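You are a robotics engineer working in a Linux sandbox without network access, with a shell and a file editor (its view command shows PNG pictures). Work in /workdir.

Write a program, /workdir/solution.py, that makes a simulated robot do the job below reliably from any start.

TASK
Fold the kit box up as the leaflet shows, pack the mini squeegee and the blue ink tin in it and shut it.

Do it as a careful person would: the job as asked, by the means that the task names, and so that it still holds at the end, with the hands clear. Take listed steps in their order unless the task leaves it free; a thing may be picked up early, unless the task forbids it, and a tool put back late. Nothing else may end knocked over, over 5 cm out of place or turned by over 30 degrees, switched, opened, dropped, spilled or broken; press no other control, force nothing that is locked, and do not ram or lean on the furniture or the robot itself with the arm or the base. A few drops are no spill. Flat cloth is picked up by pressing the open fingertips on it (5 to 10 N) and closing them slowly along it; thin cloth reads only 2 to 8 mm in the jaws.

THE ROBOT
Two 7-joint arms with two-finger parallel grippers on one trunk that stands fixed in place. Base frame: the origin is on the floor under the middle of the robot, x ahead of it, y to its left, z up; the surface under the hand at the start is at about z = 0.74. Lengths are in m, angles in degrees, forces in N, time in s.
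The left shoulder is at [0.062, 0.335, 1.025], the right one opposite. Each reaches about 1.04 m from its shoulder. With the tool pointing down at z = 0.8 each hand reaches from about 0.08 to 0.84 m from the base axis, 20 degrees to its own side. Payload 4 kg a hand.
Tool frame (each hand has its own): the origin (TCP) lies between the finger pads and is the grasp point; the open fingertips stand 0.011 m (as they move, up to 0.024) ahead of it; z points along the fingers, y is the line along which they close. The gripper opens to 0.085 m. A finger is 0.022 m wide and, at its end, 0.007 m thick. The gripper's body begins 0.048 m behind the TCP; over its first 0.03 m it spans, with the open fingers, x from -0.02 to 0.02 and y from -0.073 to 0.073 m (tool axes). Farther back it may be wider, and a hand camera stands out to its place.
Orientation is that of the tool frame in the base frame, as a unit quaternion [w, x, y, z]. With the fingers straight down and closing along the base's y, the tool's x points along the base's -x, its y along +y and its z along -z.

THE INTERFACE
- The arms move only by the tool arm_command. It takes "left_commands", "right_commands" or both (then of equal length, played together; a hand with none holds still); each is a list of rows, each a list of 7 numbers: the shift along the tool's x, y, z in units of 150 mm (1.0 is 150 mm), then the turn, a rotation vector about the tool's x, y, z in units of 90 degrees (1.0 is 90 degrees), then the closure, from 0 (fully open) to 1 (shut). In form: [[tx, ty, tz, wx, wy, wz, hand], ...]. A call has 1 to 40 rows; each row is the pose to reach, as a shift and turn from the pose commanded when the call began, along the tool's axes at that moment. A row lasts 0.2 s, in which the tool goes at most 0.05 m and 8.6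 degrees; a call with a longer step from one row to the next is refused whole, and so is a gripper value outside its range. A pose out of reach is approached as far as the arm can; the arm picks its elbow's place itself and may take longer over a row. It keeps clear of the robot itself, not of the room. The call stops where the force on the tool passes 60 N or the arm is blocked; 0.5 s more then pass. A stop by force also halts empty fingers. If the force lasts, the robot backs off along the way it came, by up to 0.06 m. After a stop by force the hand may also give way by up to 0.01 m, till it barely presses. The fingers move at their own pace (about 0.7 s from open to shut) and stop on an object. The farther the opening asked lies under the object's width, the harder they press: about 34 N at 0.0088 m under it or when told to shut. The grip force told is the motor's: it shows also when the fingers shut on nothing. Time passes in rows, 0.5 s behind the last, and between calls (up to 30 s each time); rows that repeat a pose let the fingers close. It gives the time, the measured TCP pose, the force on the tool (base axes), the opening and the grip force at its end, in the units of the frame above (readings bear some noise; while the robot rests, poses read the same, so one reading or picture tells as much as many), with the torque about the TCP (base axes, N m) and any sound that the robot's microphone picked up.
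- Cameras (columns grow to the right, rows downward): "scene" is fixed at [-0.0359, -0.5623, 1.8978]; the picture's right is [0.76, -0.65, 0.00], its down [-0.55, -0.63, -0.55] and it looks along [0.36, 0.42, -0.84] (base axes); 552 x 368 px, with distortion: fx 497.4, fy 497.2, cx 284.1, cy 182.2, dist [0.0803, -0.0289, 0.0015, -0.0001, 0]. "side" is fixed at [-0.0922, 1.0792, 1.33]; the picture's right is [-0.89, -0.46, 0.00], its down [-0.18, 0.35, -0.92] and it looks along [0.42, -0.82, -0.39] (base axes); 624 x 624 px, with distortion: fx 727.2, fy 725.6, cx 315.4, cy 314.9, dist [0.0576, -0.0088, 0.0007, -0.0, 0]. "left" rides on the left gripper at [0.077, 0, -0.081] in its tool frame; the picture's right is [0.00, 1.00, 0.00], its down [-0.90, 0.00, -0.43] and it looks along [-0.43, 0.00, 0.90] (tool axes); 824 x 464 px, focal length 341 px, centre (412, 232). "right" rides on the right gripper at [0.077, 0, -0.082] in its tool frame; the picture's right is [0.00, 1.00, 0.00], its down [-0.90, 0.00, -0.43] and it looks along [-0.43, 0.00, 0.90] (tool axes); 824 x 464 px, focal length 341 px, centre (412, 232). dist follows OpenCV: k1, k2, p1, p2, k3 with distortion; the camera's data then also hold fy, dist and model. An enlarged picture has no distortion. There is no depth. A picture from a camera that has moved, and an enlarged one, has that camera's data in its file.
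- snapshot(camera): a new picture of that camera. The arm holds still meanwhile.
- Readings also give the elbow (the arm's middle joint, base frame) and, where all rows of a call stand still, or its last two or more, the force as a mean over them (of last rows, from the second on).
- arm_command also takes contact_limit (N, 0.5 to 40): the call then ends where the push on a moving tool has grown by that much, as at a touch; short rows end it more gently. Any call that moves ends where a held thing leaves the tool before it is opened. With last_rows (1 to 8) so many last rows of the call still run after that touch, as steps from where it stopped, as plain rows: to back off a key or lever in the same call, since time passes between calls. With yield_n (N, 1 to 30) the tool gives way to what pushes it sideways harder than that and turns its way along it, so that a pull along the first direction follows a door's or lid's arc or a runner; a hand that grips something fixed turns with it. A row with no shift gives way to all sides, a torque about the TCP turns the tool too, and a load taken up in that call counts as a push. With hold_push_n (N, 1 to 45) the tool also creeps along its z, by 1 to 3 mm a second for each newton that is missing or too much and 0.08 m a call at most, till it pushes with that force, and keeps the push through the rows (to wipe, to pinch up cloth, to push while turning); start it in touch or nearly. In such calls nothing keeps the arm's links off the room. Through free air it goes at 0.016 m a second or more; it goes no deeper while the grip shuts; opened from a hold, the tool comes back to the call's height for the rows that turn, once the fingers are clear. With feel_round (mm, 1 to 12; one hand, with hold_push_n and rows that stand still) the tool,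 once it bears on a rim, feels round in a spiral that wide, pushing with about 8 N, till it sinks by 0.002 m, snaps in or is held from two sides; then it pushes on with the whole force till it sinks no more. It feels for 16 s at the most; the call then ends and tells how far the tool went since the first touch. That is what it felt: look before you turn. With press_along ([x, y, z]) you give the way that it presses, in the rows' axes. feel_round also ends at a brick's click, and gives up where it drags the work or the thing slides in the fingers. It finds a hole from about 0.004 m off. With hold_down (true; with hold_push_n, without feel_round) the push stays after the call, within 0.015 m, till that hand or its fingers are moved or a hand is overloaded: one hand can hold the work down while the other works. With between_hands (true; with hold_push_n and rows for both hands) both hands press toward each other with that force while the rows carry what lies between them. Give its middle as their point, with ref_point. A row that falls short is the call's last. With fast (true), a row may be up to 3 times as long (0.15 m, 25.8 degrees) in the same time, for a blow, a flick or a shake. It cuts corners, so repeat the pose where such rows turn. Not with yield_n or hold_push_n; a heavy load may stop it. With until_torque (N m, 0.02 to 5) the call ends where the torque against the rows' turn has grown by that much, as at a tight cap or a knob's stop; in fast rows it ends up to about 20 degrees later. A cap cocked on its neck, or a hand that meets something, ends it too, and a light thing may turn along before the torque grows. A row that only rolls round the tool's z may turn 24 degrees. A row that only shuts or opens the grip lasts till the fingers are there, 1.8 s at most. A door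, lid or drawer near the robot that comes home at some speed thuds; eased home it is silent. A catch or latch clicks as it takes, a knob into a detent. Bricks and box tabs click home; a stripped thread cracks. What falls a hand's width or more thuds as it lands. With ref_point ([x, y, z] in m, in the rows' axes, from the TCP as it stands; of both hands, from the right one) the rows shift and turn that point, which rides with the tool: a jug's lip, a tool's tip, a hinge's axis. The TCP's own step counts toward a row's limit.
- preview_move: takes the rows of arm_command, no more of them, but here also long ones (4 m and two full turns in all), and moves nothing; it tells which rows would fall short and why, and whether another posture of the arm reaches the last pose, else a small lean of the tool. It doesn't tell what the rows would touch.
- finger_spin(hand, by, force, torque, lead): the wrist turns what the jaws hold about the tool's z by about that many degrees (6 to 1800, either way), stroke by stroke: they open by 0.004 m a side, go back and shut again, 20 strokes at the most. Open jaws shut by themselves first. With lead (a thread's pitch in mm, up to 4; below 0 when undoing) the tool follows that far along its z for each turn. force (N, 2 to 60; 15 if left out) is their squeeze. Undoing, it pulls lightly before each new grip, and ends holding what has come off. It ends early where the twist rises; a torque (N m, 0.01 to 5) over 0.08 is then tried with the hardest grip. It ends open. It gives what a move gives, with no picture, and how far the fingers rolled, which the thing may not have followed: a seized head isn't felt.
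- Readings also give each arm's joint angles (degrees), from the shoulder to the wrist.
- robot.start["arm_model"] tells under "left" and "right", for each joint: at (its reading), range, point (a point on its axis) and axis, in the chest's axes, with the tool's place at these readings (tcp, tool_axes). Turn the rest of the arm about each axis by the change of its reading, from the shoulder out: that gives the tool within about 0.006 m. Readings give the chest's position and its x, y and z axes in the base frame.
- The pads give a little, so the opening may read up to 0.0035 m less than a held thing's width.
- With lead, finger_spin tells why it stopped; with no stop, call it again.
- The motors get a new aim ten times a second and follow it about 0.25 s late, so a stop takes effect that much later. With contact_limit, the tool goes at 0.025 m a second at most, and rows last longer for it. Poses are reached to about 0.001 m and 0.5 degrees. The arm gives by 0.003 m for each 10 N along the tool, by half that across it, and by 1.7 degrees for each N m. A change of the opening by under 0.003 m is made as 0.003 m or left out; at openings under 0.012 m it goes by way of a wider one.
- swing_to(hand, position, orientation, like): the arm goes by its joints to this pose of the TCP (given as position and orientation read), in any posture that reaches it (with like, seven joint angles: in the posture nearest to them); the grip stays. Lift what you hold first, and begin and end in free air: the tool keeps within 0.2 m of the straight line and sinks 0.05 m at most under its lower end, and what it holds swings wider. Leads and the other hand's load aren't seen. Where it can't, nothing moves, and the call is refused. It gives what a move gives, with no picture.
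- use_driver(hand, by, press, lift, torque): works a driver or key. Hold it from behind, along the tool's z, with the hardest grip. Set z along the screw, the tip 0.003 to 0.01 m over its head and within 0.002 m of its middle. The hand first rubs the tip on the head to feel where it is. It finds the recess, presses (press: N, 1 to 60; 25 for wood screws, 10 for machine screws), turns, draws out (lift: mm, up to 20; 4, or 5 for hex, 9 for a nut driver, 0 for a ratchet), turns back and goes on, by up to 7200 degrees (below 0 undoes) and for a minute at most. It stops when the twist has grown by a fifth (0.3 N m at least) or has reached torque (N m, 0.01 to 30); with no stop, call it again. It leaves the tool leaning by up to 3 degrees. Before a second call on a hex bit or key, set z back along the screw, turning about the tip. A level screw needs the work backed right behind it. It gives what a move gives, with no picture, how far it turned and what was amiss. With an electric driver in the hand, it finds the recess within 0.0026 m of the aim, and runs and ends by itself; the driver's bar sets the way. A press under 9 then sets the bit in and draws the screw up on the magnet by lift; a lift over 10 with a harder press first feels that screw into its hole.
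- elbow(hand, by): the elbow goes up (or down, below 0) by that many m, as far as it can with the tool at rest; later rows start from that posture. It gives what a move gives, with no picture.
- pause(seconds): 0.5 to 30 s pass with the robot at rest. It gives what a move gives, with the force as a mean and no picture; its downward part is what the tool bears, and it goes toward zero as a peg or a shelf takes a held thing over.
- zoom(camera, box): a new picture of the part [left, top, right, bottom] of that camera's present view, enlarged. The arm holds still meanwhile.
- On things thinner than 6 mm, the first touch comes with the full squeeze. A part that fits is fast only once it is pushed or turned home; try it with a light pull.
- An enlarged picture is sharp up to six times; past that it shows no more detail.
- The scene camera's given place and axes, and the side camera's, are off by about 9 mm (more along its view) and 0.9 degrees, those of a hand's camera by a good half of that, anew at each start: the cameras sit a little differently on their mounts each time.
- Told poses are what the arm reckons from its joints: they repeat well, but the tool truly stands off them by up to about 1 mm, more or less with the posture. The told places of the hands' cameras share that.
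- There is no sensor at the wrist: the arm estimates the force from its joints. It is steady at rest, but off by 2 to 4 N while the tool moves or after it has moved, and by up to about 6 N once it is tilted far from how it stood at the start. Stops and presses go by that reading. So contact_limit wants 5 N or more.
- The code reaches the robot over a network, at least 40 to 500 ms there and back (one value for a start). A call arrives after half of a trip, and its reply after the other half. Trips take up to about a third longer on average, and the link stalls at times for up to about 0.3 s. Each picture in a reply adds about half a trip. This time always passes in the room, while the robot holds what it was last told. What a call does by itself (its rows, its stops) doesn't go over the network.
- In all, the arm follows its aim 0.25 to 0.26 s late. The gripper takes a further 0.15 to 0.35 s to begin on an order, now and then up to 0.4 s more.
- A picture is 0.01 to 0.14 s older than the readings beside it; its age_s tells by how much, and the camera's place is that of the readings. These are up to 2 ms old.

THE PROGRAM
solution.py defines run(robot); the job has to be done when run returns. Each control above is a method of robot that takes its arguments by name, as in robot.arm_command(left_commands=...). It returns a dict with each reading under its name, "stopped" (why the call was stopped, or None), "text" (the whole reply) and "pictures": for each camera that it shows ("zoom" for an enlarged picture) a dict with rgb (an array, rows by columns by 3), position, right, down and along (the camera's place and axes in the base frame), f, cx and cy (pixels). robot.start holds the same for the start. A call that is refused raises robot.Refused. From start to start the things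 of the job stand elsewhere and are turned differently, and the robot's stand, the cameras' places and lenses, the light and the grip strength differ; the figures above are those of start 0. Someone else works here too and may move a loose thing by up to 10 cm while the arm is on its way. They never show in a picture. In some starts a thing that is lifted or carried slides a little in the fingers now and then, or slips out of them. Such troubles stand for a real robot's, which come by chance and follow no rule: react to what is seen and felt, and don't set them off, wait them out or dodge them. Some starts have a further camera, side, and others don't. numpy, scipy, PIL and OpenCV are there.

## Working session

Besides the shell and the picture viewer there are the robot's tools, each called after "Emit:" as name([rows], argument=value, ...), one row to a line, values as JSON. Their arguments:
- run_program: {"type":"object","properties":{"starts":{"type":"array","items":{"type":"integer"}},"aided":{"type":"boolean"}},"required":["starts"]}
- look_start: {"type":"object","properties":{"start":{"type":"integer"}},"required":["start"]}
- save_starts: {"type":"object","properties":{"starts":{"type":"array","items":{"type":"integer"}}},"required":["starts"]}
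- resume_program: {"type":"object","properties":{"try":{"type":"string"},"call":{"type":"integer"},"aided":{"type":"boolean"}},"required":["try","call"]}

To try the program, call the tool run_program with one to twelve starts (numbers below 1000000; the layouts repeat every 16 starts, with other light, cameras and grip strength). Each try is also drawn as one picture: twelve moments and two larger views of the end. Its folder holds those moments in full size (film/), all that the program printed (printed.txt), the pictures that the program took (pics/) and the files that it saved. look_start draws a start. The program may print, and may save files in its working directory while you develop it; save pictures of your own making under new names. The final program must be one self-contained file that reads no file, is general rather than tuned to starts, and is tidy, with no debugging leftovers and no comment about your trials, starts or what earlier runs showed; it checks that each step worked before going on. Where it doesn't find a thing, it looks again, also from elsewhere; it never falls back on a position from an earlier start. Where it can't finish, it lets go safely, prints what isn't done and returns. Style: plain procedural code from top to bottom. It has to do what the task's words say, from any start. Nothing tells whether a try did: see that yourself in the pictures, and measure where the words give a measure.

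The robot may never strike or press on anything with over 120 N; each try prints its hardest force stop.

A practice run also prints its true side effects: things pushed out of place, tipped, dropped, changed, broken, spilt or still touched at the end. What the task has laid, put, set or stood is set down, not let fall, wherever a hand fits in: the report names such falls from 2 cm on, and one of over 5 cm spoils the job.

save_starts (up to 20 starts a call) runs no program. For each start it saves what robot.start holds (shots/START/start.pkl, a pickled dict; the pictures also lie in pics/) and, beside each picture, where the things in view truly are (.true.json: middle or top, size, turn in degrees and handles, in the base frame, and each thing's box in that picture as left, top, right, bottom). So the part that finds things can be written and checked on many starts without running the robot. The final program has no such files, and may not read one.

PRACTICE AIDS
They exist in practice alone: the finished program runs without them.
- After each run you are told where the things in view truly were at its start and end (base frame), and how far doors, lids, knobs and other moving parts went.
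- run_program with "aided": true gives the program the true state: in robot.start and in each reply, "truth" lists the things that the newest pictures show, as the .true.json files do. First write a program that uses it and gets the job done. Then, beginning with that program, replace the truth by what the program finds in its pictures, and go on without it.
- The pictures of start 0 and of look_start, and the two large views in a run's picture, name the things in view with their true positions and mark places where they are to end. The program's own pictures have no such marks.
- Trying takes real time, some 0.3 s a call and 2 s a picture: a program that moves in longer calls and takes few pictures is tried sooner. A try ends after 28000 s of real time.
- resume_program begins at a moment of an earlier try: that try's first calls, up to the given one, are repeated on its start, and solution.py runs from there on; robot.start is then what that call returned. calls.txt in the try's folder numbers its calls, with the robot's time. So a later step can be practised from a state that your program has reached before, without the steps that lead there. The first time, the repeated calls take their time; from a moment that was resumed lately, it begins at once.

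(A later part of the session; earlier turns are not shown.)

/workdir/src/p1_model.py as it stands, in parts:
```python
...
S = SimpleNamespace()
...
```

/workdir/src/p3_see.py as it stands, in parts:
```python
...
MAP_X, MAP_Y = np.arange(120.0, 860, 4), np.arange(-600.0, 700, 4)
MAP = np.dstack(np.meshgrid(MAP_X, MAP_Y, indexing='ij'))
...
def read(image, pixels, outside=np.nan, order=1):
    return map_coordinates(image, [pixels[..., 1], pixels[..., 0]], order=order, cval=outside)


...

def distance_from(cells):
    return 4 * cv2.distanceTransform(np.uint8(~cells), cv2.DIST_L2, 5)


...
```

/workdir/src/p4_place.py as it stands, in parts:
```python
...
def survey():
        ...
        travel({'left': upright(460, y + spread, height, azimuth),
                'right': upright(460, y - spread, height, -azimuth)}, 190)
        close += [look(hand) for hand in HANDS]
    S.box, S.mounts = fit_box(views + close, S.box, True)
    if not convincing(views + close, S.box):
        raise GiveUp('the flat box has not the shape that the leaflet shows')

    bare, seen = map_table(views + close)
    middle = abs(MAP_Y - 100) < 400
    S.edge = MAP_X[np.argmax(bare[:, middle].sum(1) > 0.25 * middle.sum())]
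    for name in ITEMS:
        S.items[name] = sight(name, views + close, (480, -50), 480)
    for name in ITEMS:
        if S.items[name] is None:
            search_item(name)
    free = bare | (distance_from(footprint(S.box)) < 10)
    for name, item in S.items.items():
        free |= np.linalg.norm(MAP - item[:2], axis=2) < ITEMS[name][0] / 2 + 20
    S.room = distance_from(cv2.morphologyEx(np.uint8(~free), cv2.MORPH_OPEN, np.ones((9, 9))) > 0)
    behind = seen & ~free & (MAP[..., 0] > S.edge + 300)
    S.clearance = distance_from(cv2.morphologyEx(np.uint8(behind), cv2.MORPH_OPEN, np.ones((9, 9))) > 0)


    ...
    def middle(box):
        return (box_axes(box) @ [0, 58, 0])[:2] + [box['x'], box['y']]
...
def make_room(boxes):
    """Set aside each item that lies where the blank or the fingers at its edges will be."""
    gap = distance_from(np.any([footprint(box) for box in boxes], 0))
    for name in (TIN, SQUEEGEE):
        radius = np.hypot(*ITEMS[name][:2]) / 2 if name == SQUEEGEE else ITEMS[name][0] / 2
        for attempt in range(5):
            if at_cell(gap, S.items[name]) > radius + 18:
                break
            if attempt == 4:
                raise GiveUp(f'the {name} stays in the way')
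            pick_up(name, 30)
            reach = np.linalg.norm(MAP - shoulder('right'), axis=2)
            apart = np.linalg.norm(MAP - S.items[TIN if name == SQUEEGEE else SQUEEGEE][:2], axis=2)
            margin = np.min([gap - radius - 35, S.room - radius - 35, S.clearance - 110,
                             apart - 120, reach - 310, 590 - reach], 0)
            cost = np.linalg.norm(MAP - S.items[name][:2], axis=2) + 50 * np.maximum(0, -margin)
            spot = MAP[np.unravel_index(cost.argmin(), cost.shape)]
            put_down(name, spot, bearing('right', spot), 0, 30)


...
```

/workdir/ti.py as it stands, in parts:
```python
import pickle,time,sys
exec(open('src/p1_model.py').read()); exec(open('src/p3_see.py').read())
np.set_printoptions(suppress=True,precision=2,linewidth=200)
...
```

View /workdir/tmp/a.png

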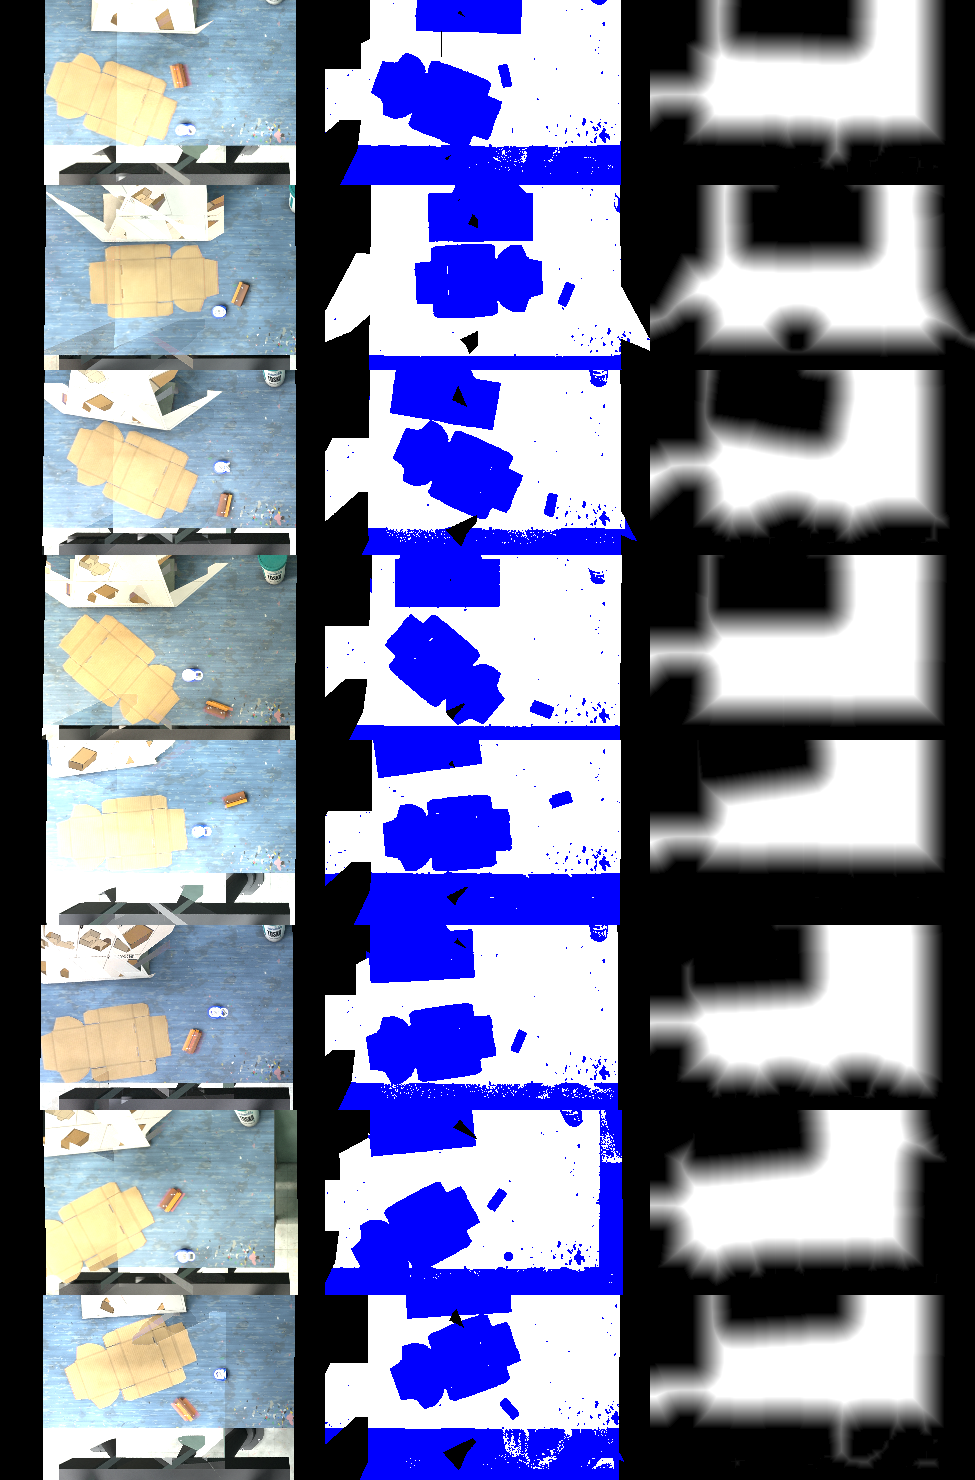

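```bash
cd /workdir && python3 - <<'E'
s=open('src/p4_place.py').read()
s=s.replace('''    middle = abs(MAP_Y - 100) < 400
    S.edge = MAP_X[np.argmax(bare[:, middle].sum(1) > 0.25 * middle.sum())]
''','''    S.edge = MAP_X[np.argmax(patches(bare, 5)[:, abs(MAP_Y - 100) < 400].mean(1) > 0.3)]
    end = MAP_Y[np.argmax(patches(bare, 5)[abs(MAP_X - S.edge - 250) < 150].mean(0) > 0.5)]
''')
s=s.replace('''    S.room = distance_from(cv2.morphologyEx(np.uint8(~free), cv2.MORPH_OPEN, np.ones((9, 9))) > 0)
    behind = seen & ~free & (MAP[..., 0] > S.edge + 300)
    S.clearance = distance_from(cv2.morphologyEx(np.uint8(behind), cv2.MORPH_OPEN, np.ones((9, 9))) > 0)
''','''    S.room = distance_from(patches(~free, 9) | (MAP < [S.edge, end]).any(2))
    S.clearance = distance_from(patches(seen & ~free & (MAP > [S.edge + 300, end]).all(2), 9))
''')
s=s.replace('''            margin = np.min([gap - radius - 35, S.room - radius - 35, S.clearance - 110,
                             apart - 120, reach - 310, 590 - reach], 0)
            cost = np.linalg.norm(MAP - S.items[name][:2], axis=2) + 50 * np.maximum(0, -margin)
''','''            margin = np.min([gap - radius - 35, 10 * (S.room - radius - 35), S.clearance - 110,
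                             apart - 120, reach - 310, 590 - reach], 0)
            cost = np.linalg.norm(MAP - S.items[name][:2], axis=2) + 50 * np.maximum(0, -margin)
''')
open('src/p4_place.py','w').write(s)
s=open('src/p3_see.py').read()
s=s.replace('''def distance_from(cells):''','''def patches(cells, size):
    """Those of the cells that fill squares of this size."""
    return cv2.morphologyEx(np.uint8(cells), cv2.MORPH_OPEN, np.ones((size, size))) > 0


def distance_from(cells):''')
open('src/p3_see.py','w').write(s)
E
python3 ts.py 040_start7 040_start1 040_start3 040_start6 040_start10 040_start14 037_start4 037_start15 | tr '\n' ';'; echo; grep -n "STEP 6" -A40 runs/040_start6/log.txt | cut -c1-170 | head -30; grep pick_up runs/040_start6/moves.txt | cut -c1-190 | tail -12
```

```text
040_start7 276.0 470;040_start1 176.0 427.0;040_start3 224.0 419.0;040_start6 176.0 447.0;040_start10 324.0 499.0;040_start14 224.0 435.0;037_start4 224.0 470;037_start15 324.0 499.0;
46:280 t=650 STEP 6 pack_items
47-284 t=656 pack_items   103/0 (470.8 8.1 2.6) err -0.9 -0.4 -0.2 front=88/90
48-287 t=663 sight gee pick_up [ 494.  -398.   171.7] err [-1.   1.  -0.3] z=8 tilt=0
49-295 t=674 sight gee put_down [ 492.7 -303.5  174.3] err [0.7 0.5 1.3] z=8 tilt=0
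50-297 t=677 sight gee pick_up [ 491.8 -303.2  173.7] err [-0.2  0.8  0.7] z=8 tilt=0
51-303 t=685 sight gee pick_up [ 490.1 -306.5  176.2] err [-1.9 -2.5  2.2] z=8 tilt=0
52-309 t=692 sight gee pick_up [ 490.1 -309.5    0. ] err [-1.9 -5.5  6. ] z=8 tilt=0
53-315 t=700 sight gee pick_up [ 490.1 -311.     0. ] err [-1.9 -7.   6. ] z=8 tilt=0
54-321 t=708 sight gee pick_up [ 490.1 -311.5    0. ] err [-1.9 -7.5  5. ] z=8 tilt=0
55-327 t=716 sight gee pick_up [ 491.  -308.7  175.6] err [-1.  -3.7  0.6] z=8 tilt=0
56-333 t=725 sight gee pick_up None 
57-336 t=730 sight gee search_item [ 491.  -310.7    0. ] err [-1.  -5.7  4. ] z=8 tilt=0
58-338 t=734 sight gee pick_up None 
59-341 t=739 sight gee search_item [ 491.1 -307.5  175.6] err [-0.9 -2.5 -0.4] z=8 tilt=0
60-343 t=742 END clicks 2
320 708.1 travel:303 pick_up:727 pack:1034 pack_items: right [  4.6 319.2 114.1] [-1.1  0.4  1.2] 68.4 [ 12  30  12 106  -7  45   4] 
322 710.2 travel:303 pick_up:736 pack:1034 pack_items: right [  4.9 320.7  46.5] [-0.3 -0.   1.4] 68.4 [ 10  38  10 109  -9  34   6] 
323 712.1 touch:249 pick_up:737 pack:1034 pack_items:1 right [  4.9 320.7  33.4] [0.4 0.2 2.1] 68.4 [  9  39   9 109 -10  32   7] stopped in row 6 (right hand): the force on the to
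324 712.9 pick_up:743 pack:1034 pack_items:1044 right [  4.7 320.5  33.2] [0.5 0.  1.6] 68.4 [  9  39   9 110 -10  32   7] 
325 714.9 pick_up:744 pack:1034 pack_items:1044 right [  4.9 321.1 122.2] [-0.6 -0.   0.4] 68.4 [ 10  29  11 105  -7  46   4] 
326 716.5 travel:303 pick_up:727 pack:1034 pack_items: right [  4.8 319.9 114.3] [-1.4 -0.4  0.8] 68.4 [ 10  30  11 106  -7  45   4] 
328 719.2 travel:303 pick_up:736 pack:1034 pack_items: right [  6.3 317.9  47.3] [-1.5 -1.1 -0.9] 68.4 [ 10  38  10 109 -10  34   2] 
329 721.2 touch:249 pick_up:737 pack:1034 pack_items:1 right [  5.9 317.3  30.9] [-0.4 -0.8  1.4] 68.4 [  9  40   9 109 -11  32   2] stopped in row 6 (right hand): the force on the to
330 722.1 pick_up:743 pack:1034 pack_items:1044 right [  5.8 317.4  31. ] [-0.7 -0.8  1.5] 68.4 [  9  40   9 109 -11  32   2] 
331 723.4 pick_up:744 pack:1034 pack_items:1044 right [  5.5 317.7 120.4] [-0.7 -0.8 -0.5] 68.4 [ 11  30  12 105  -8  46   0] 
332 725.0 travel:303 pick_up:727 pack:1034 pack_items: right [  6.4 317.9 115.5] [-0.3 -0.7  0.4] 68.4 [ 10  30  11 106  -8  45   1] 
337 733.7 travel:303 pick_up:727 pack:1034 pack_items: right [  5.8 320.  114.1] [-0.4  0.3  0.8] 68.4 [  9  30  10 106  -8  45   5] 
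```

```bash
cd /workdir && sed -n 1,12p runs/040_start6/log.txt | cut -c1-150; awk '$1>=285 && $1<=303' runs/040_start6/moves.txt | cut -c1-175; python3 - <<'E'
import pickle,glob,os,cv2,numpy as np
L=pickle.load(open('runs/040_start6/looks.pkl','rb'))
fs=sorted(g for g in glob.glob('runs/040_start6/pics/*.png') if not os.path.basename(g).startswith('000'))
ims=[cv2.imread(fs[k]) for k,x in enumerate(L) if x[0] in (287,295,297,309)]
cv2.imwrite('tmp/a.png',np.vstack([np.hstack(ims[:2]),np.hstack(ims[2:])]))
E
```

```text
  0 t=0 STEP 0 prepare
 13 t=27 sight gee survey [ 245.3 -173.1   69.4] err [ 0.3 -1.1 -0.6] z=8 tilt=0
 13 t=27 sight tin survey [380. -70.  90.] err [-1.  1. -0.] z=8 tilt=0
 13 t=27 survey (434.9 260.1 -40.2) err -0.0 -0.2 -0.0
 13 t=27 edge 176.0 work 447.0 mirror -1 {'left': array([-0.9,  1.7, -0.1, -0.6, -0.5,  0. ]), 'right': array([ 1.3, -1.9,  2.6, -0.1, -0.2,  0.7])}
 16 t=33 sight tin pick_up [379.5 -72.5  90. ] err [-1.5 -1.5 -0. ] z=8 tilt=0
 22 t=44 sight tin put_down [ 374.8 -370.7   22.6] err [-3.2  2.3 -0. ] z=39 tilt=0
 27 t=51 sight tin put_down [ 378.4 -372.4    0. ] err [-1.6  0.6 -0. ] z=8 tilt=0
 29 t=55 sight gee pick_up [ 245.  -172.7   69.7] err [-0.  -0.7 -0.3] z=8 tilt=0
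 35 t=66 sight gee put_down [ 497.8 -402.1  176. ] err [ 1.8 -2.1  4. ] z=36 tilt=5
 40 t=72 sight gee put_down [ 493.7 -398.3  171.9] err [-1.3  0.7 -0.1] z=8 tilt=0
 44 t=81 slide_blank  90/1 (434.2 260.1 -40.2) err -0.8 -0.1 -0.1
285 659.1 travel:303 stand_by:317 pack_items:1043 left [  29.  -427.   228.6] [-2.2 -0.2  1.2] 84.7 [ 23  28  57  96 -25  69 -51] 
286 662.9 travel:303 pick_up:727 pack:1034 pack_items: right [  5.2 406.7 114.3] [-0.8 -0.2  0. ] 68.4 [  3  32  17 104 -13  46  13] 
288 665.2 travel:303 pick_up:736 pack:1034 pack_items: right [  4.2 406.   46.2] [-1.7 -0.1  1.5] 68.4 [  1  39  15 107 -17  36  16] 
289 667.0 touch:249 pick_up:737 pack:1034 pack_items:1 right [  4.8 405.9  24.2] [-0.9 -0.6  0.4] 68.4 [  0  42  14 108 -18  33  17] 
290 668.6 pick_up:738 pack:1034 pack_items:1044 right [  4.8 405.9  24.6] [-0.8 -0.4  0.9] 42.2 [  0  41  14 108 -18  33  17] 
291 670.2 pick_up:740 pack:1034 pack_items:1044 right [  5.2 406.6  99.9] [-1.4 -1.3 -1.3] 42.2 [  3  33  17 105 -14  44  14] 
292 672.1 put_down:753 pack:1035 pack_items:1044 right [  3.6 298.8 100.9] [-0.1  0.1 -0.2] 32.6 [ 16  32  16 107 -13  44   2] stopped in row 7 (right hand): the held thing le
293 673.5 put_down:764 pack:1035 pack_items:1044 right [  3.6 298.8 100.8] [-0.3 -0.6  0. ] 54.4 [ 16  32  16 107 -13  44   2] 
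294 674.5 put_down:765 pack:1035 pack_items:1044 right [  3.4 298.2 135.3] [-1.   0.5 -0.5] 54.4 [ 17  28  17 105 -11  49   1] 
296 676.6 travel:303 pick_up:727 pack:1034 pack_items: right [  7.5 312.2 115.4] [-0.7 -0.8 -0.1] 68.4 [ 15  31  17 106 -12  46   2] 
298 678.8 travel:303 pick_up:736 pack:1034 pack_items: right [  6.1 311.8  47.2] [-0.4  0.3 -0.2] 68.4 [ 13  38  14 109 -15  35   4] 
299 680.8 touch:249 pick_up:737 pack:1034 pack_items:1 right [  7.3 312.   31.2] [ 0.6 -0.5  1.7] 68.4 [ 12  40  13 109 -15  32   4] stopped in row 6 (right hand): the force o
300 681.6 pick_up:743 pack:1034 pack_items:1044 right [  7.2 311.9  31.1] [ 0.7 -0.6  1.7] 68.4 [ 12  40  13 109 -15  32   4] 
301 683.0 pick_up:744 pack:1034 pack_items:1044 right [  7.4 311.2 120.5] [-0.1 -0.5 -0.1] 68.4 [ 15  30  16 105 -11  46   1] 
302 684.6 travel:303 pick_up:727 pack:1034 pack_items: right [  7.  311.6 115.4] [ 0.2 -0.4  1.4] 68.4 [ 15  31  16 106 -11  46   1] 
```

View /workdir/tmp/a.png

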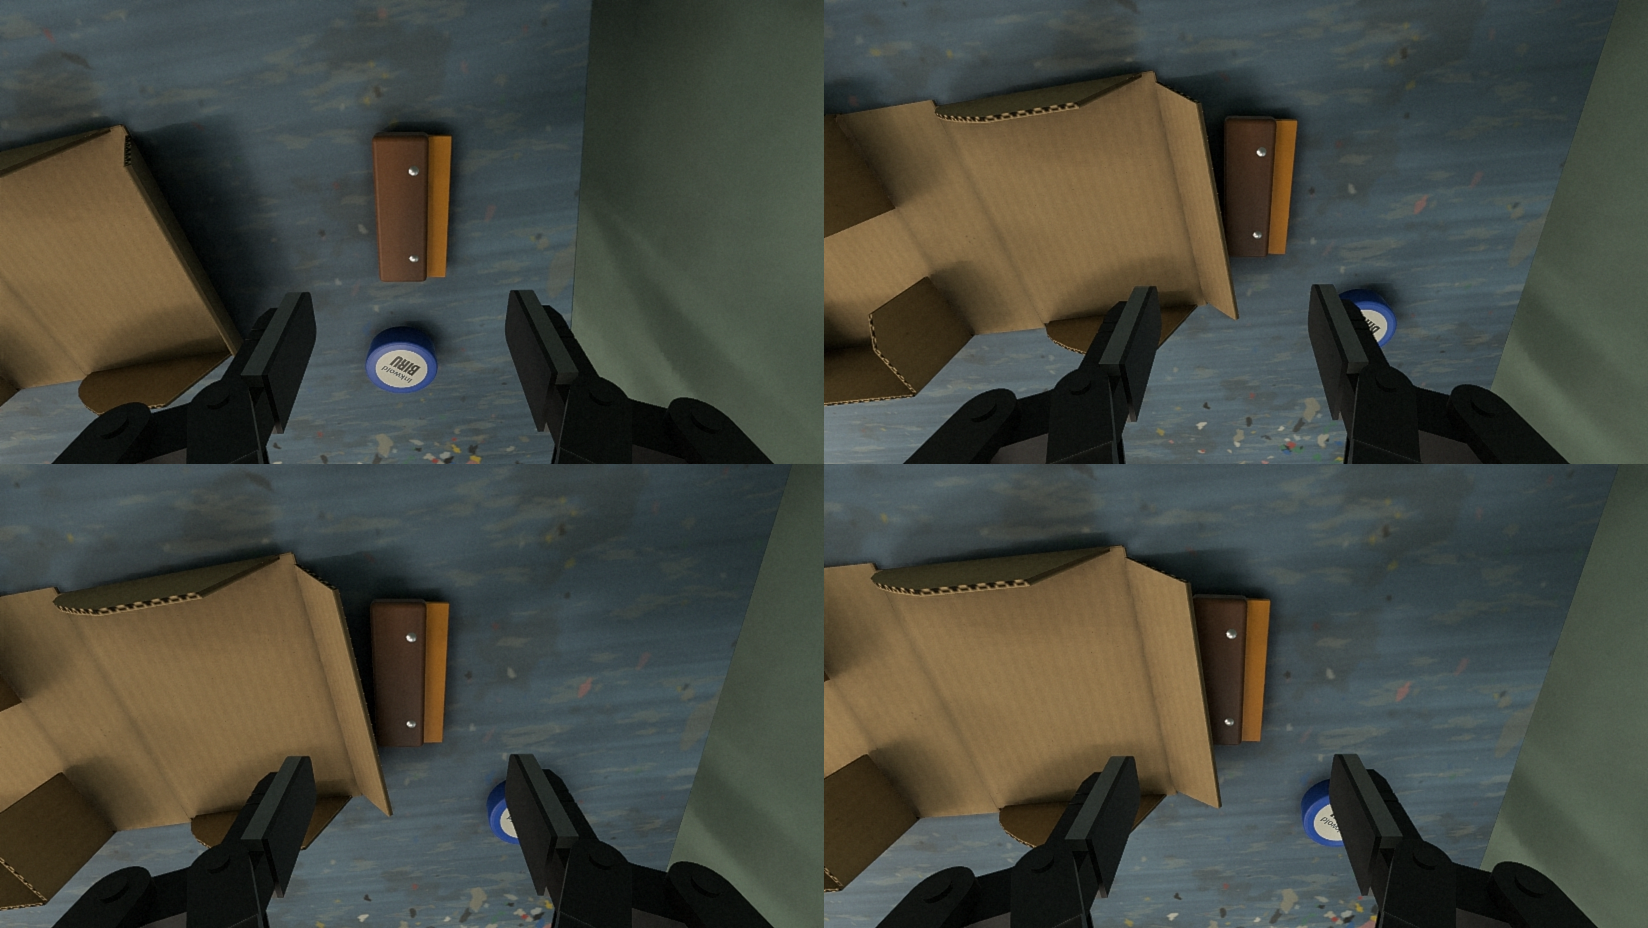

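```bash
cd /workdir && for s in 10 14; do sed -n '/STEP 3/,$p' runs/040_start$s/log.txt | cut -c1-200; done; for s in 1 3 6; do sed -n '/STEP 3/,/STEP 4/p' runs/040_start$s/log.txt | cut -c1-200; done
```

```text
138 t=324 STEP 3 fold_front
157 t=364 raise_front  140/0 (506.6 7.0 0.5) err -0.2 0.3 0.2 front=48/47 top=1/12 inner=22/13 e-+=93/86
184 t=419 fold_front   42/14 (520.4 6.0 -5.0) err 2.7 -1.0 -0.4 front=51/51 top=90/55 inner=90/51 s+=93/?
188 t=430 hold         42/14 (519.8 6.5 -4.9) err 2.2 -0.5 -0.4 s-=88/90 s+=92/90
195 t=440 hold         85/26 (518.1 5.5 -4.8) err 0.1 -1.3 -0.0 top=88/55
225 t=497 fold_front   149/24 (550.5 -10.8 -9.4) err -0.9 -1.2 -0.2 top=82/35 inner=84/59 s-=92/91 e-+=93/78
229 t=508 hold         142/20 (551.1 -10.6 -9.3) err -0.3 -0.9 -0.2 top=79/35
233 t=514 hold         108/16 (550.9 -11.0 -9.4) err -0.7 -1.2 -0.2 top=76/35 inner=80/59
261 t=567 fold_front   84/31 (580.7 -30.3 -8.0) err -4.2 -2.5 -1.0 front=49/47 top=90/33 inner=91/59 s-=96/92 e--=81/88 e-+=93/70 s+=78/?
265 t=578 hold         88/29 (580.6 -29.1 -8.1) err -4.3 -1.1 -1.1
269 t=584 hold         89/30 (580.9 -29.4 -8.1) err -4.1 -1.1 -1.0 s+=76/91 e++=88/85
299 t=641 fold_front   158/26 (604.1 -45.8 -7.9) err -1.3 -0.1 -0.2 top=84/33 inner=86/59 s-=92/91 e--=77/88 s+=90/91
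303 t=651 hold         155/21 (604.4 -47.1 -7.9) err -1.1 -1.4 -0.3 top=80/33 inner=84/59
307 t=658 hold         115/19 (604.7 -47.3 -8.0) err -1.1 -1.0 -0.3 top=77/33
312 t=672 END clicks 0
150 t=341 STEP 3 fold_front
169 t=384 raise_front  87/0 (441.3 6.0 0.7) err 1.4 1.4 0.3 front=48/48 top=13/11 inner=11/15 s-=87/88 e-+=94/87
196 t=439 fold_front   43/5 (453.6 -8.7 -7.4) err 6.6 -5.9 0.5 front=63/52 top=90/55 inner=90/58 s-=83/? s+=98/?
202 t=453 hold         93/25 (447.8 -3.6 -7.6) err 0.8 -0.8 0.2 front=53/52 s-=90/90 s+=91/90
206 t=459 hold         101/23 (447.5 -2.5 -7.7) err 0.5 0.5 0.2
231 t=510 fold_front   55/19 (457.6 -29.6 -10.0) err -15.0 -5.7 -0.8 front=58/50 top=94/28 inner=93/63 s-=105/? e-+=94/72 s+=79/?
235 t=522 hold         50/19 (457.6 -29.7 -9.9) err -15.0 -5.8 -0.7
243 t=532 hold         107/42 (466.7 -23.0 -10.5) err -6.2 1.6 -1.4 front=48/50 s-=98/91 e--=83/88 s+=86/92
269 t=585 fold_front   56/22 (491.0 -48.4 -7.0) err -6.3 -9.6 0.0 front=56/47 e--=79/88 e-+=94/64
275 t=598 hold         106/20 (495.6 -38.8 -7.4) err -1.8 -0.0 -0.5 front=47/47 top=90/25 s-=93/91 s+=92/92
279 t=605 hold         93/21 (496.3 -39.1 -7.5) err -1.7 0.1 -0.4 top=87/25 inner=89/63
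307 t=660 fold_front   85/32 (522.2 -59.8 -9.0) err -1.6 -0.5 -0.4 e--=75/88
311 t=672 hold         87/31 (522.8 -59.7 -8.9) err -1.0 -0.6 -0.3 top=83/25 inner=86/63
315 t=678 hold         83/26 (522.5 -59.1 -9.0) err -1.7 0.4 -0.2 top=81/25
320 t=693 END clicks 0
136 t=337 STEP 3 fold_front
155 t=380 raise_front  193/0 (437.5 7.1 0.6) err 2.1 0.8 0.1 front=47/45 top=21/24 inner=5/2 e-+=91/86
183 t=439 fold_front   101/0 (443.4 10.6 0.3) err 1.1 0.0 -0.1 front=84/90 top=90/71 inner=90/104 e--=84/90
187 t=450 hold         101/0 (443.3 10.4 0.3) err 1.0 -0.1 0.0
191 t=457 hold         99/0 (443.4 10.4 0.3) err 1.0 -0.2 -0.0
219 t=515 fold_front   100/0 (444.8 10.4 0.3) err 1.2 0.2 -0.0 top=90/75
223 t=526 hold         98/0 (444.9 10.5 0.3) err 1.3 0.1 0.0
227 t=532 hold         99/0 (444.6 10.5 0.3) err 1.0 0.2 -0.0
238 t=560 >> roll_inner_wall:961 fold_front:978 ['heard: click, click']
253 t=589 fold_front   99/0 (445.0 10.6 -0.3) err 1.3 -0.1 -0.1 top=90/94 inner=90/86
253 t=589 STEP 4 raise_wings
143 t=366 STEP 3 fold_front
162 t=411 raise_front  110/0 (424.0 10.3 -2.1) err 0.5 0.1 0.4 front=46/46 top=4/10 inner=20/15 e-+=94/87
180 t=452 >> roll_inner_wall:965 fold_front:978 ['heard: click, click']
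188 t=472 fold_front   108/0 (430.2 9.8 -2.3) err -1.6 0.1 -0.1 front=92/90 top=91/82 inner=90/97 s-=92/? e--=85/90 e+-=83/90
188 t=472 STEP 4 raise_wings
148 t=357 STEP 3 fold_front
167 t=398 raise_front  127/0 (457.0 8.1 2.7) err 0.4 0.3 0.0 front=49/47 top=7/25 inner=18/2 e-+=93/95
193 t=452 fold_front   111/0 (464.5 9.7 2.8) err -2.8 0.1 0.2 front=92/90 top=91/79 inner=90/100 s-=93/? e+-=83/90
197 t=463 hold         112/0 (464.7 9.8 2.7) err -2.7 0.1 0.2
201 t=469 hold         110/0 (464.9 9.9 2.7) err -2.5 -0.1 0.0
206 t=482 >> roll_inner_wall:957 fold_front:978 ['heard: click, click']
227 t=524 fold_front   107/1 (467.2 10.9 2.8) err -1.5 -0.3 -0.0 top=90/91 inner=90/88
227 t=524 STEP 4 raise_wings
```

```bash
cd /workdir && awk '$1>=157 && $1<=183' runs/040_start10/moves.txt | sed 's/ fold_front:[0-9]*//' | cut -c1-150; echo; awk '$1>=162 && $1<=187' runs/040_start3/moves.txt | sed 's/ fold_front:[0-9]*//' | cut -c1-150; grep -h "hold\|press_down" runs/040_start10/moves.txt | awk '$1>100 && $1<140' | cut -c1-150
```

```text
158 366.4 travel:303 roll_inner_wall:951 right [   0.7 -198.    77.8] [ 0.7 -0.   1.1] 85.2 [-29  50 -43 104   3  35  -4] 
159 368.9 elbow right [0] [ -6  41  -5 105 -40  43  34]
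160 373.8 roll_inner_wall:952 right [  0.4 -80.9  55. ] [ 0.5 -3.6  6.5] 86.0 [  6  45  -9 103 -45  34  27] 
161 376.4 roll_inner_wall:954 right [  0.6 -65.3  69. ] [ 1.2 -0.9  3. ] 45.2 [  9  43  -8 102 -44  36  23] 
162 380.2 roll_inner_wall:957 right [  0.2 -67.2  55.3] [ 1.5 -1.6  3.9] 26.8 [ 27  42   7  98 -32  38   3] 
163 382.5 roll_inner_wall:957 right [  0.2 -66.   54.9] [1.2 3.6 3.5] 18.8 [ 40  45  18  92 -22  45 -12] 
164 383.7 roll_inner_wall:957 right [  0.2 -65.   54.9] [-0.4  3.8  4.6] 18.8 [ 43  46  20  90 -21  48 -13] 
165 385.1 roll_inner_wall:958 right [  0.2 -65.1  54.9] [0.7 3.6 2.8] 18.8 [ 43  46  20  90 -21  48 -13] 
166 387.5 roll_inner_wall:959 right [ -0.3 -64.7  55.6] [-0.5  2.1  1.5] 20.0 [ 43  46  20  90 -21  47 -13] 
167 389.1 roll_inner_wall:960 right [ 32.  -65.2  49.1] [ 4.8  1.  -0.2] 20.0 [ 40  49  20  83 -21  51 -13] stopped in row 5 (right hand): the held th
168 391.0 roll_inner_wall:960 right [ 37.8 -64.8  46.9] [-7.   4.   4.8] 20.4 [ 40  50  20  81 -20  53 -13] 
169 392.4 roll_inner_wall:961 right [ 37.9 -65.3  47. ] [-7.3  3.6  7.1] 19.6 [ 40  50  20  82 -20  52 -13] 
170 393.3 travel:298 roll_inner_wall:963 left [-1.4 50.2 33.8] [-1.1 -1.2 -0.3] 0.0 [-18  61 -50 104  21  21 152] 
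171 395.4 travel:303 roll_inner_wall:963 left [-44.  -53.2  99.7] [-0.7 -2.1 -1.5] 0.0 [  2  45 -41 112  18   5 132] 
172 397.6 roll_inner_wall:965 left [-43.6 -53.   78.2] [-1.5  1.1  4.4] 0.0 [  3  47 -39 113  20   2 132] 
173 398.6 roll_inner_wall:965 left [-42.4 -50.8  71.3] [-1.2  0.7  3.6] 0.0 [  4  48 -38 113  20   1 132] 
174 399.8 roll_inner_wall:965 left [-42.7 -51.   67.3] [-1.5  3.6  5.8] 0.0 [  4  48 -37 113  20   0 132] 
175 400.7 roll_inner_wall:965 left [-42.6 -50.9  63.6] [-1.   5.   6.9] 0.0 [  4  49 -37 113  20   0 132] 
176 401.7 roll_inner_wall:965 left [-42.4 -50.3  59.9] [-0.3  4.7  5.2] 0.0 [  4  49 -37 113  20  -1 132] 
177 402.9 roll_inner_wall:968 left [-43.5 -37.  139.7] [-2.7 -1.9  0.7] 0.0 [ -4  41 -46 112  15  11 135] 
178 406.2 travel:303 roll_inner_wall:969 left [-28.5  33.1 154.6] [-0.6 -2.8 -1.7] 85.2 [ 10  30 -20 106 -16  32  72] 
179 409.6 travel:303 roll_inner_wall:969 left [-13.4 109.7 154.4] [-2.1 -3.1 -1.4] 85.2 [ 32  29  16 100 -23  48 -16] 
180 412.6 travel:303 roll_inner_wall:969 left [  0.1 169.4 139.8] [-1.1 -0.4  0.6] 85.2 [ 44  36  40  97 -27  57 -85] 
181 414.7 roll_inner_wall:970 right [ 42.8 -68.2  47.6] [-0.2  1.   1.2] 34.4 [ 40  50  20  82 -20  52 -13] 
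182 415.8 roll_inner_wall:971 right [ 42.7 -68.  114.9] [-0.2  0.  -1.3] 35.2 [ 40  45  22  78 -18  61 -15] 
183 419.2 travel:303 right [  -2.6 -169.3  139.7] [ 1.7  0.6 -0.1] 85.2 [ 49  38  46  96 -31  59 -83] 

163 414.8 travel:303 roll_inner_wall:951 right [   0.3 -197.9   77.8] [ 1.1 -1.6  0.4] 85.3 [-36  46 -50 122   8  22 -12] 
164 417.8 elbow right [0] [-17  36 -21 123 -41  28  35]
165 423.0 roll_inner_wall:952 right [  1.3 -80.1  55.4] [ 1.2 -4.4  4.9] 85.6 [ -2  42 -26 120 -48  16  28] 
166 425.9 roll_inner_wall:954 right [  0.6 -64.5  70.1] [-0.2 -0.9  1.1] 44.7 [  2  39 -22 119 -49  19  25] 
167 429.7 roll_inner_wall:957 right [  0.8 -68.2  54.7] [-1.  -2.5  4. ] 23.5 [ 30  36   2 114 -34  27   1] 
168 432.4 roll_inner_wall:957 right [  0.8 -66.1  55.8] [0.2 2.5 3.8] 18.0 [ 46  38  17 107 -23  37 -17] 
169 433.7 roll_inner_wall:957 right [  0.5 -65.4  56. ] [1.4 3.3 1.9] 18.0 [ 49  39  19 105 -21  39 -20] 
170 435.4 roll_inner_wall:958 right [  0.6 -65.5  56.1] [0.3 2.9 4. ] 18.0 [ 49  39  19 105 -21  39 -20] 
171 438.1 roll_inner_wall:959 right [  0.5 -65.9  56.7] [-0.   0.7  0.5] 17.1 [ 49  39  19 105 -21  39 -20] 
172 439.9 roll_inner_wall:960 right [ 20.8 -65.5  51.6] [0.2 0.6 1.1] 17.7 [ 47  41  19 101 -20  41 -19] stopped in row 3 (right hand): the held thing
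173 441.3 roll_inner_wall:960 right [ 39.  -64.9  47.5] [-8.9  3.   5.6] 18.0 [ 46  43  19  98 -20  43 -18] 
174 443.2 roll_inner_wall:961 right [ 40.3 -66.2  47.7] [-6.9  2.3  4.1] 16.5 [ 45  43  19  98 -20  42 -18] 
175 444.4 travel:298 roll_inner_wall:963 left [-2.1 48.6 37.2] [ 0.9 -0.1 -1.3] 0.0 [-18  57 -49 118  21  12 150] 
176 446.7 travel:303 roll_inner_wall:963 left [-44.2 -53.   99.6] [-0.4  0.4 -0.6] 0.0 [  6  39 -39 125  15  -4 131] 
177 449.1 roll_inner_wall:965 left [-44.  -53.7  84.1] [-2.   1.2 16.8] 0.0 [  7  42 -37 126  16  -8 132] 
178 450.4 roll_inner_wall:965 left [-44.  -54.   83.8] [-2.6  3.8 26.8] 0.0 [  7  42 -38 126  12  -8 137] 
179 451.6 roll_inner_wall:965 left [-44.1 -53.5  82.9] [-4.2  5.2 36.3] 0.0 [  6  43 -38 126  12  -9 137] 
180 452.8 roll_inner_wall:965 left [-43.7 -54.   82.1] [-5.8  9.1 48.5] 0.0 [  6  43 -38 126  12  -9 137] 
181 454.0 roll_inner_wall:968 left [-44.7 -36.  139.2] [ 2.1 -0.6 -2.6] 0.0 [ -2  35 -48 124  13   3 134] 
182 457.7 travel:303 roll_inner_wall:969 left [-28.8  34.5 155. ] [-1.1 -0.8 -2.1] 85.3 [  9  23 -23 118 -20  26  75] 
183 461.3 travel:303 roll_inner_wall:969 left [-12.2 111.  154.9] [-0.  -1.7 -1.6] 85.3 [ 33  21  12 114 -20  42 -18] 
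184 464.6 travel:303 roll_inner_wall:969 left [ -0.1 170.1 139.7] [ 0.8 -1.4 -1.7] 85.3 [ 48  27  37 110 -22  50 -88] 
185 467.0 roll_inner_wall:970 right [ 44.2 -68.4  45.3] [ 1.7 -0.3  1.1] 34.5 [ 46  43  19  98 -20  42 -19] 
186 468.4 roll_inner_wall:971 right [ 44.1 -67.9 116. ] [1.2 0.3 1.3] 34.5 [ 47  37  22  95 -16  52 -22] 
187 472.0 travel:303 right [  -0.6 -170.   140. ] [ 1.1 -0.5  1.5] 85.3 [ 59  29  48 112 -28  51 -89] 
120 261.4 travel:303 hold:793 fold_ears:895 left [ -1.3 128.4 154.4] [-1.6  1.3 -0.6] 0.0 [  4  32 -17  97  -3  48 -18] 
121 264.8 travel:303 hold:793 fold_ears:895 left [ -1.6  86.  154.6] [-1.1 -1.5 -1.3] 0.0 [-18  42 -52  99  15  42  64] 
122 268.0 travel:303 hold:793 fold_ears:895 left [ -1.   48.5 148.8] [-0.5  0.  -0.9] 0.0 [-28  61 -75 101  41  41 128] 
125 273.1 travel:303 hold:795 fold_ears:895 left [-0.7 47.9 40. ] [-1.1 -1.6 -0.5] 0.0 [-18  60 -48 104  15  21 156] 
126 275.3 touch:249 hold:796 fold_ears:895 left [-0.6 48.1 24.4] [-0.7  0.5  0.3] 0.0 [-18  62 -48 104  20  20 153] stopped in row 8 (left hand): the 
127 276.9 press_down:312 hold:798 fold_ears:895 left [-0.9 48.1 23. ] [-9.5  6.2 35.7] 0.0 [-18  62 -49 104  21  19 153] 
```

```bash
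cd /workdir && cat exp.py; ls runs/040_start10 runs/040_start14 | tr '\n' ' '; python3 -c "
import json
for r in ('040_start10','040_start14','040_start1','040_start6'):
  for c in ('scene','side'):
    try: d=json.load(open('runs/%s/pics/000_%s.json'%(r,c))); print(r,c,{k:d[k] for k in ('position','along','f')})
    except Exception as e: print(r,c,'none')
"; grep -n "def roll\|def fold_front" -A50 steps.py | cut -c1-200 | head -70
```

```text
"""exp.py FILE : solution.py = sources + dev + the experiment in FILE (defines go())"""
import sys,glob
code=''.join(open(f).read() for f in sorted(glob.glob('src/p[0-9]_*.py')))+open('src/dev.py').read()
code+='FIRST, LAST, CALL0, STATE = 0, 99, 0, ""\n'+open(sys.argv[1]).read()+'''
def _go():
    for h in HANDS: S.aim[h] = (*tool(h), 0 if opening(h) < 3 else opening(h))
    go()
STEPS = (('experiment', _go),)
def clear_hands(): pass
'''
open('solution.py','w').write(code); compile(code,'s','exec')
runs/040_start10: calls.txt film film.png log.txt looks.pkl map.png moves.txt pics printed.txt solution.py state0.pkl state1.pkl state2.pkl state3.pkl  runs/040_start14: calls.txt film film.png log.txt looks.pkl map.png moves.txt pics printed.txt solution.py state0.pkl state1.pkl state2.pkl state3.pkl 040_start10 scene {'position': [0.1658, 0.7454, 1.3667], 'along': [0.4169, -0.6639, -0.6209], 'f': 359.6}
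040_start10 side {'position': [0.1697, -0.6604, 1.2496], 'along': [0.4356, 0.7841, -0.4422], 'f': 721.5}
040_start14 scene {'position': [-0.0058, 0.7872, 1.3786], 'along': [0.4257, -0.6172, -0.6616], 'f': 425.2}
040_start14 side {'position': [-0.5813, 1.3976, 1.3194], 'along': [0.5988, -0.7455, -0.2927], 'f': 833.8}
040_start1 scene {'position': [0.737, -0.5098, 1.4118], 'along': [-0.4395, 0.571, -0.6934], 'f': 403.8}
040_start1 side {'position': [0.07, 1.0554, 1.3509], 'along': [0.3304, -0.843, -0.4245], 'f': 833.8}
040_start6 scene {'position': [0.0389, 1.173, 1.4995], 'along': [0.2436, -0.8211, -0.5162], 'f': 497.4}
040_start6 side {'position': [-0.2602, -0.4534, 1.2595], 'along': [0.6814, 0.5793, -0.4474], 'f': 787.6}
86:def roll_over():
87-    F,K=S['F'],S['K']; az=0 if S['B'][0,0]>0 else 180
88-    sy=np.sign(aim(az)[:,1]@Dn(0,1,0))
89-    A=lambda p,tilt,w,dy=0: pose(p,aim(az,0,-tilt),w,sy*(w/2+dy))
90-    travel({F:A((0,-150,95),30,85,6.5)},130)
91-    move({F:[A(chain(t1,t3,30,1.5),30,85,np.interp(t3,[140,170],[6.5,0])) for t1,t3 in ((50,75),(62,95),(72,115),(80,135),(85,155),(88,170),(89,180))]},step=7)
92-    print('   over',Fb(F)); look('over',K,'scene')
93-    def pinch(t3,tilt,extra=0):
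94-        p=chain(90,t3,30,1.5); p[1]=-64.9+30*sn(t3-90)-1.5*cs(t3-90); p[2]=59.8+30*cs(t3-90)+1.5*sn(t3-90)
95-        return A(p,tilt,(p[1]+73.1)/cs(tilt)+extra)
96-    move({F:[pinch(180,30,e) for e in (35,30,25,20,15,10,5,0,0,0)]},step=7)
97-    print('   pinch',Fb(F),S['r'][F+'_gripper_width']); look('pinch',K,'scene')
98-    for seq in (((190,29),(200,27),(210,25),(220,22),(230,19),(240,15)),((248,11),(255,6),(262,3)),((270,0),)):
99-        move({F:[pinch(t3,tilt) for t3,tilt in seq for _ in (0,1)]},step=4,turn=3)
100-        print('   roll',Fb(F),S['r'][F+'_gripper_width'],S['r'][F+'_gripper_force']); look('roll',K,'scene')
101-    p,R,g=pinch(270,0)
102-    move({F:[(p,R,1)]*4})
103-    print('   squeeze',Fb(F),S['r'][F+'_gripper_width'],S['r'][F+'_gripper_force']); look('squeeze',K,'scene')
104-    move({F:[(p,R,0.5)]})
105-    move({F:[(p+[0,0,70],R,0.5)]})
106-    look('open',K,'scene','side')
107-def wings(final=165):
108-    F,K=S['F'],S['K']
109-    for s in (-1,1):
110-        hold(F,-s*22,158,aim(-90,0,-28),42)
111-        look('',F,K,'scene')
112-        raise_flap(K,(s*82,222),(s,0),49,aim(90,s*4,0),70,final,10,r=38,slack=4)
113-        look('wing',F,K,'scene')
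114-        travel({K:pose((0,300,130),aim(90,0,0),70)})
115-def lid_flap():
116-    F,K=S['F'],S['K']; az=0 if S['B'][0,0]>0 else 180
117-    hold(F,0,30,aim(-90,0,-15),42)
118-    look('',F,K,'scene')
119-    f=lift_edge(K,(0,262.6),(0,1),49.4,aim(az,0,4),70,70)
120-    move({K:[f(8,40),f(-2,38),f(-8,38)]},step=7,soft=True); wait(3); look('held',F)
121-    move({K:[f(1,40),f(20,40),f(45,40),f(45,80)]},step=15)
122-    look('flap',F,K,'scene')
123-def lid_point(b,l,s,off=1.5,u=0):
124-    a=b+l
125-    return np.array([u,71.6+58*cs(b)+s*cs(a)+off*sn(a),1.5+58*sn(b)+s*sn(a)-off*cs(a)])
126-def flap_point(b,l,f,r):
127-    a=b+l+f
128-    return lid_point(b,l,133,0)+[0,r*cs(a)+1.5*sn(a),r*sn(a)-1.5*cs(a)]
129-def hold_front(F=35):
130-    h=S['F']; az=180 if S['B'][0,0]>0 else 0; u=55*cs(az)
131-    R=aim(az,0,-72); y=-np.sign(R[:,1]@Dn(0,1,1))*6.5
132-    travel({h:pose((u,-70,80),R,0,y)})
133-    move({h:[pose((u,-70,54),R,0,y)]},step=3,contact_limit=6)
134-    p,R=S['cmd'][h]
135-    move({h:[(p,R,1)]*5},hold_push_n=F,hold_down=True,press_along=[float(x) for x in R.T@np.array([0,0,-1.])])
136-    S['held'].add(h); print('hold',h,where(h,0,y),Fb(h))
```

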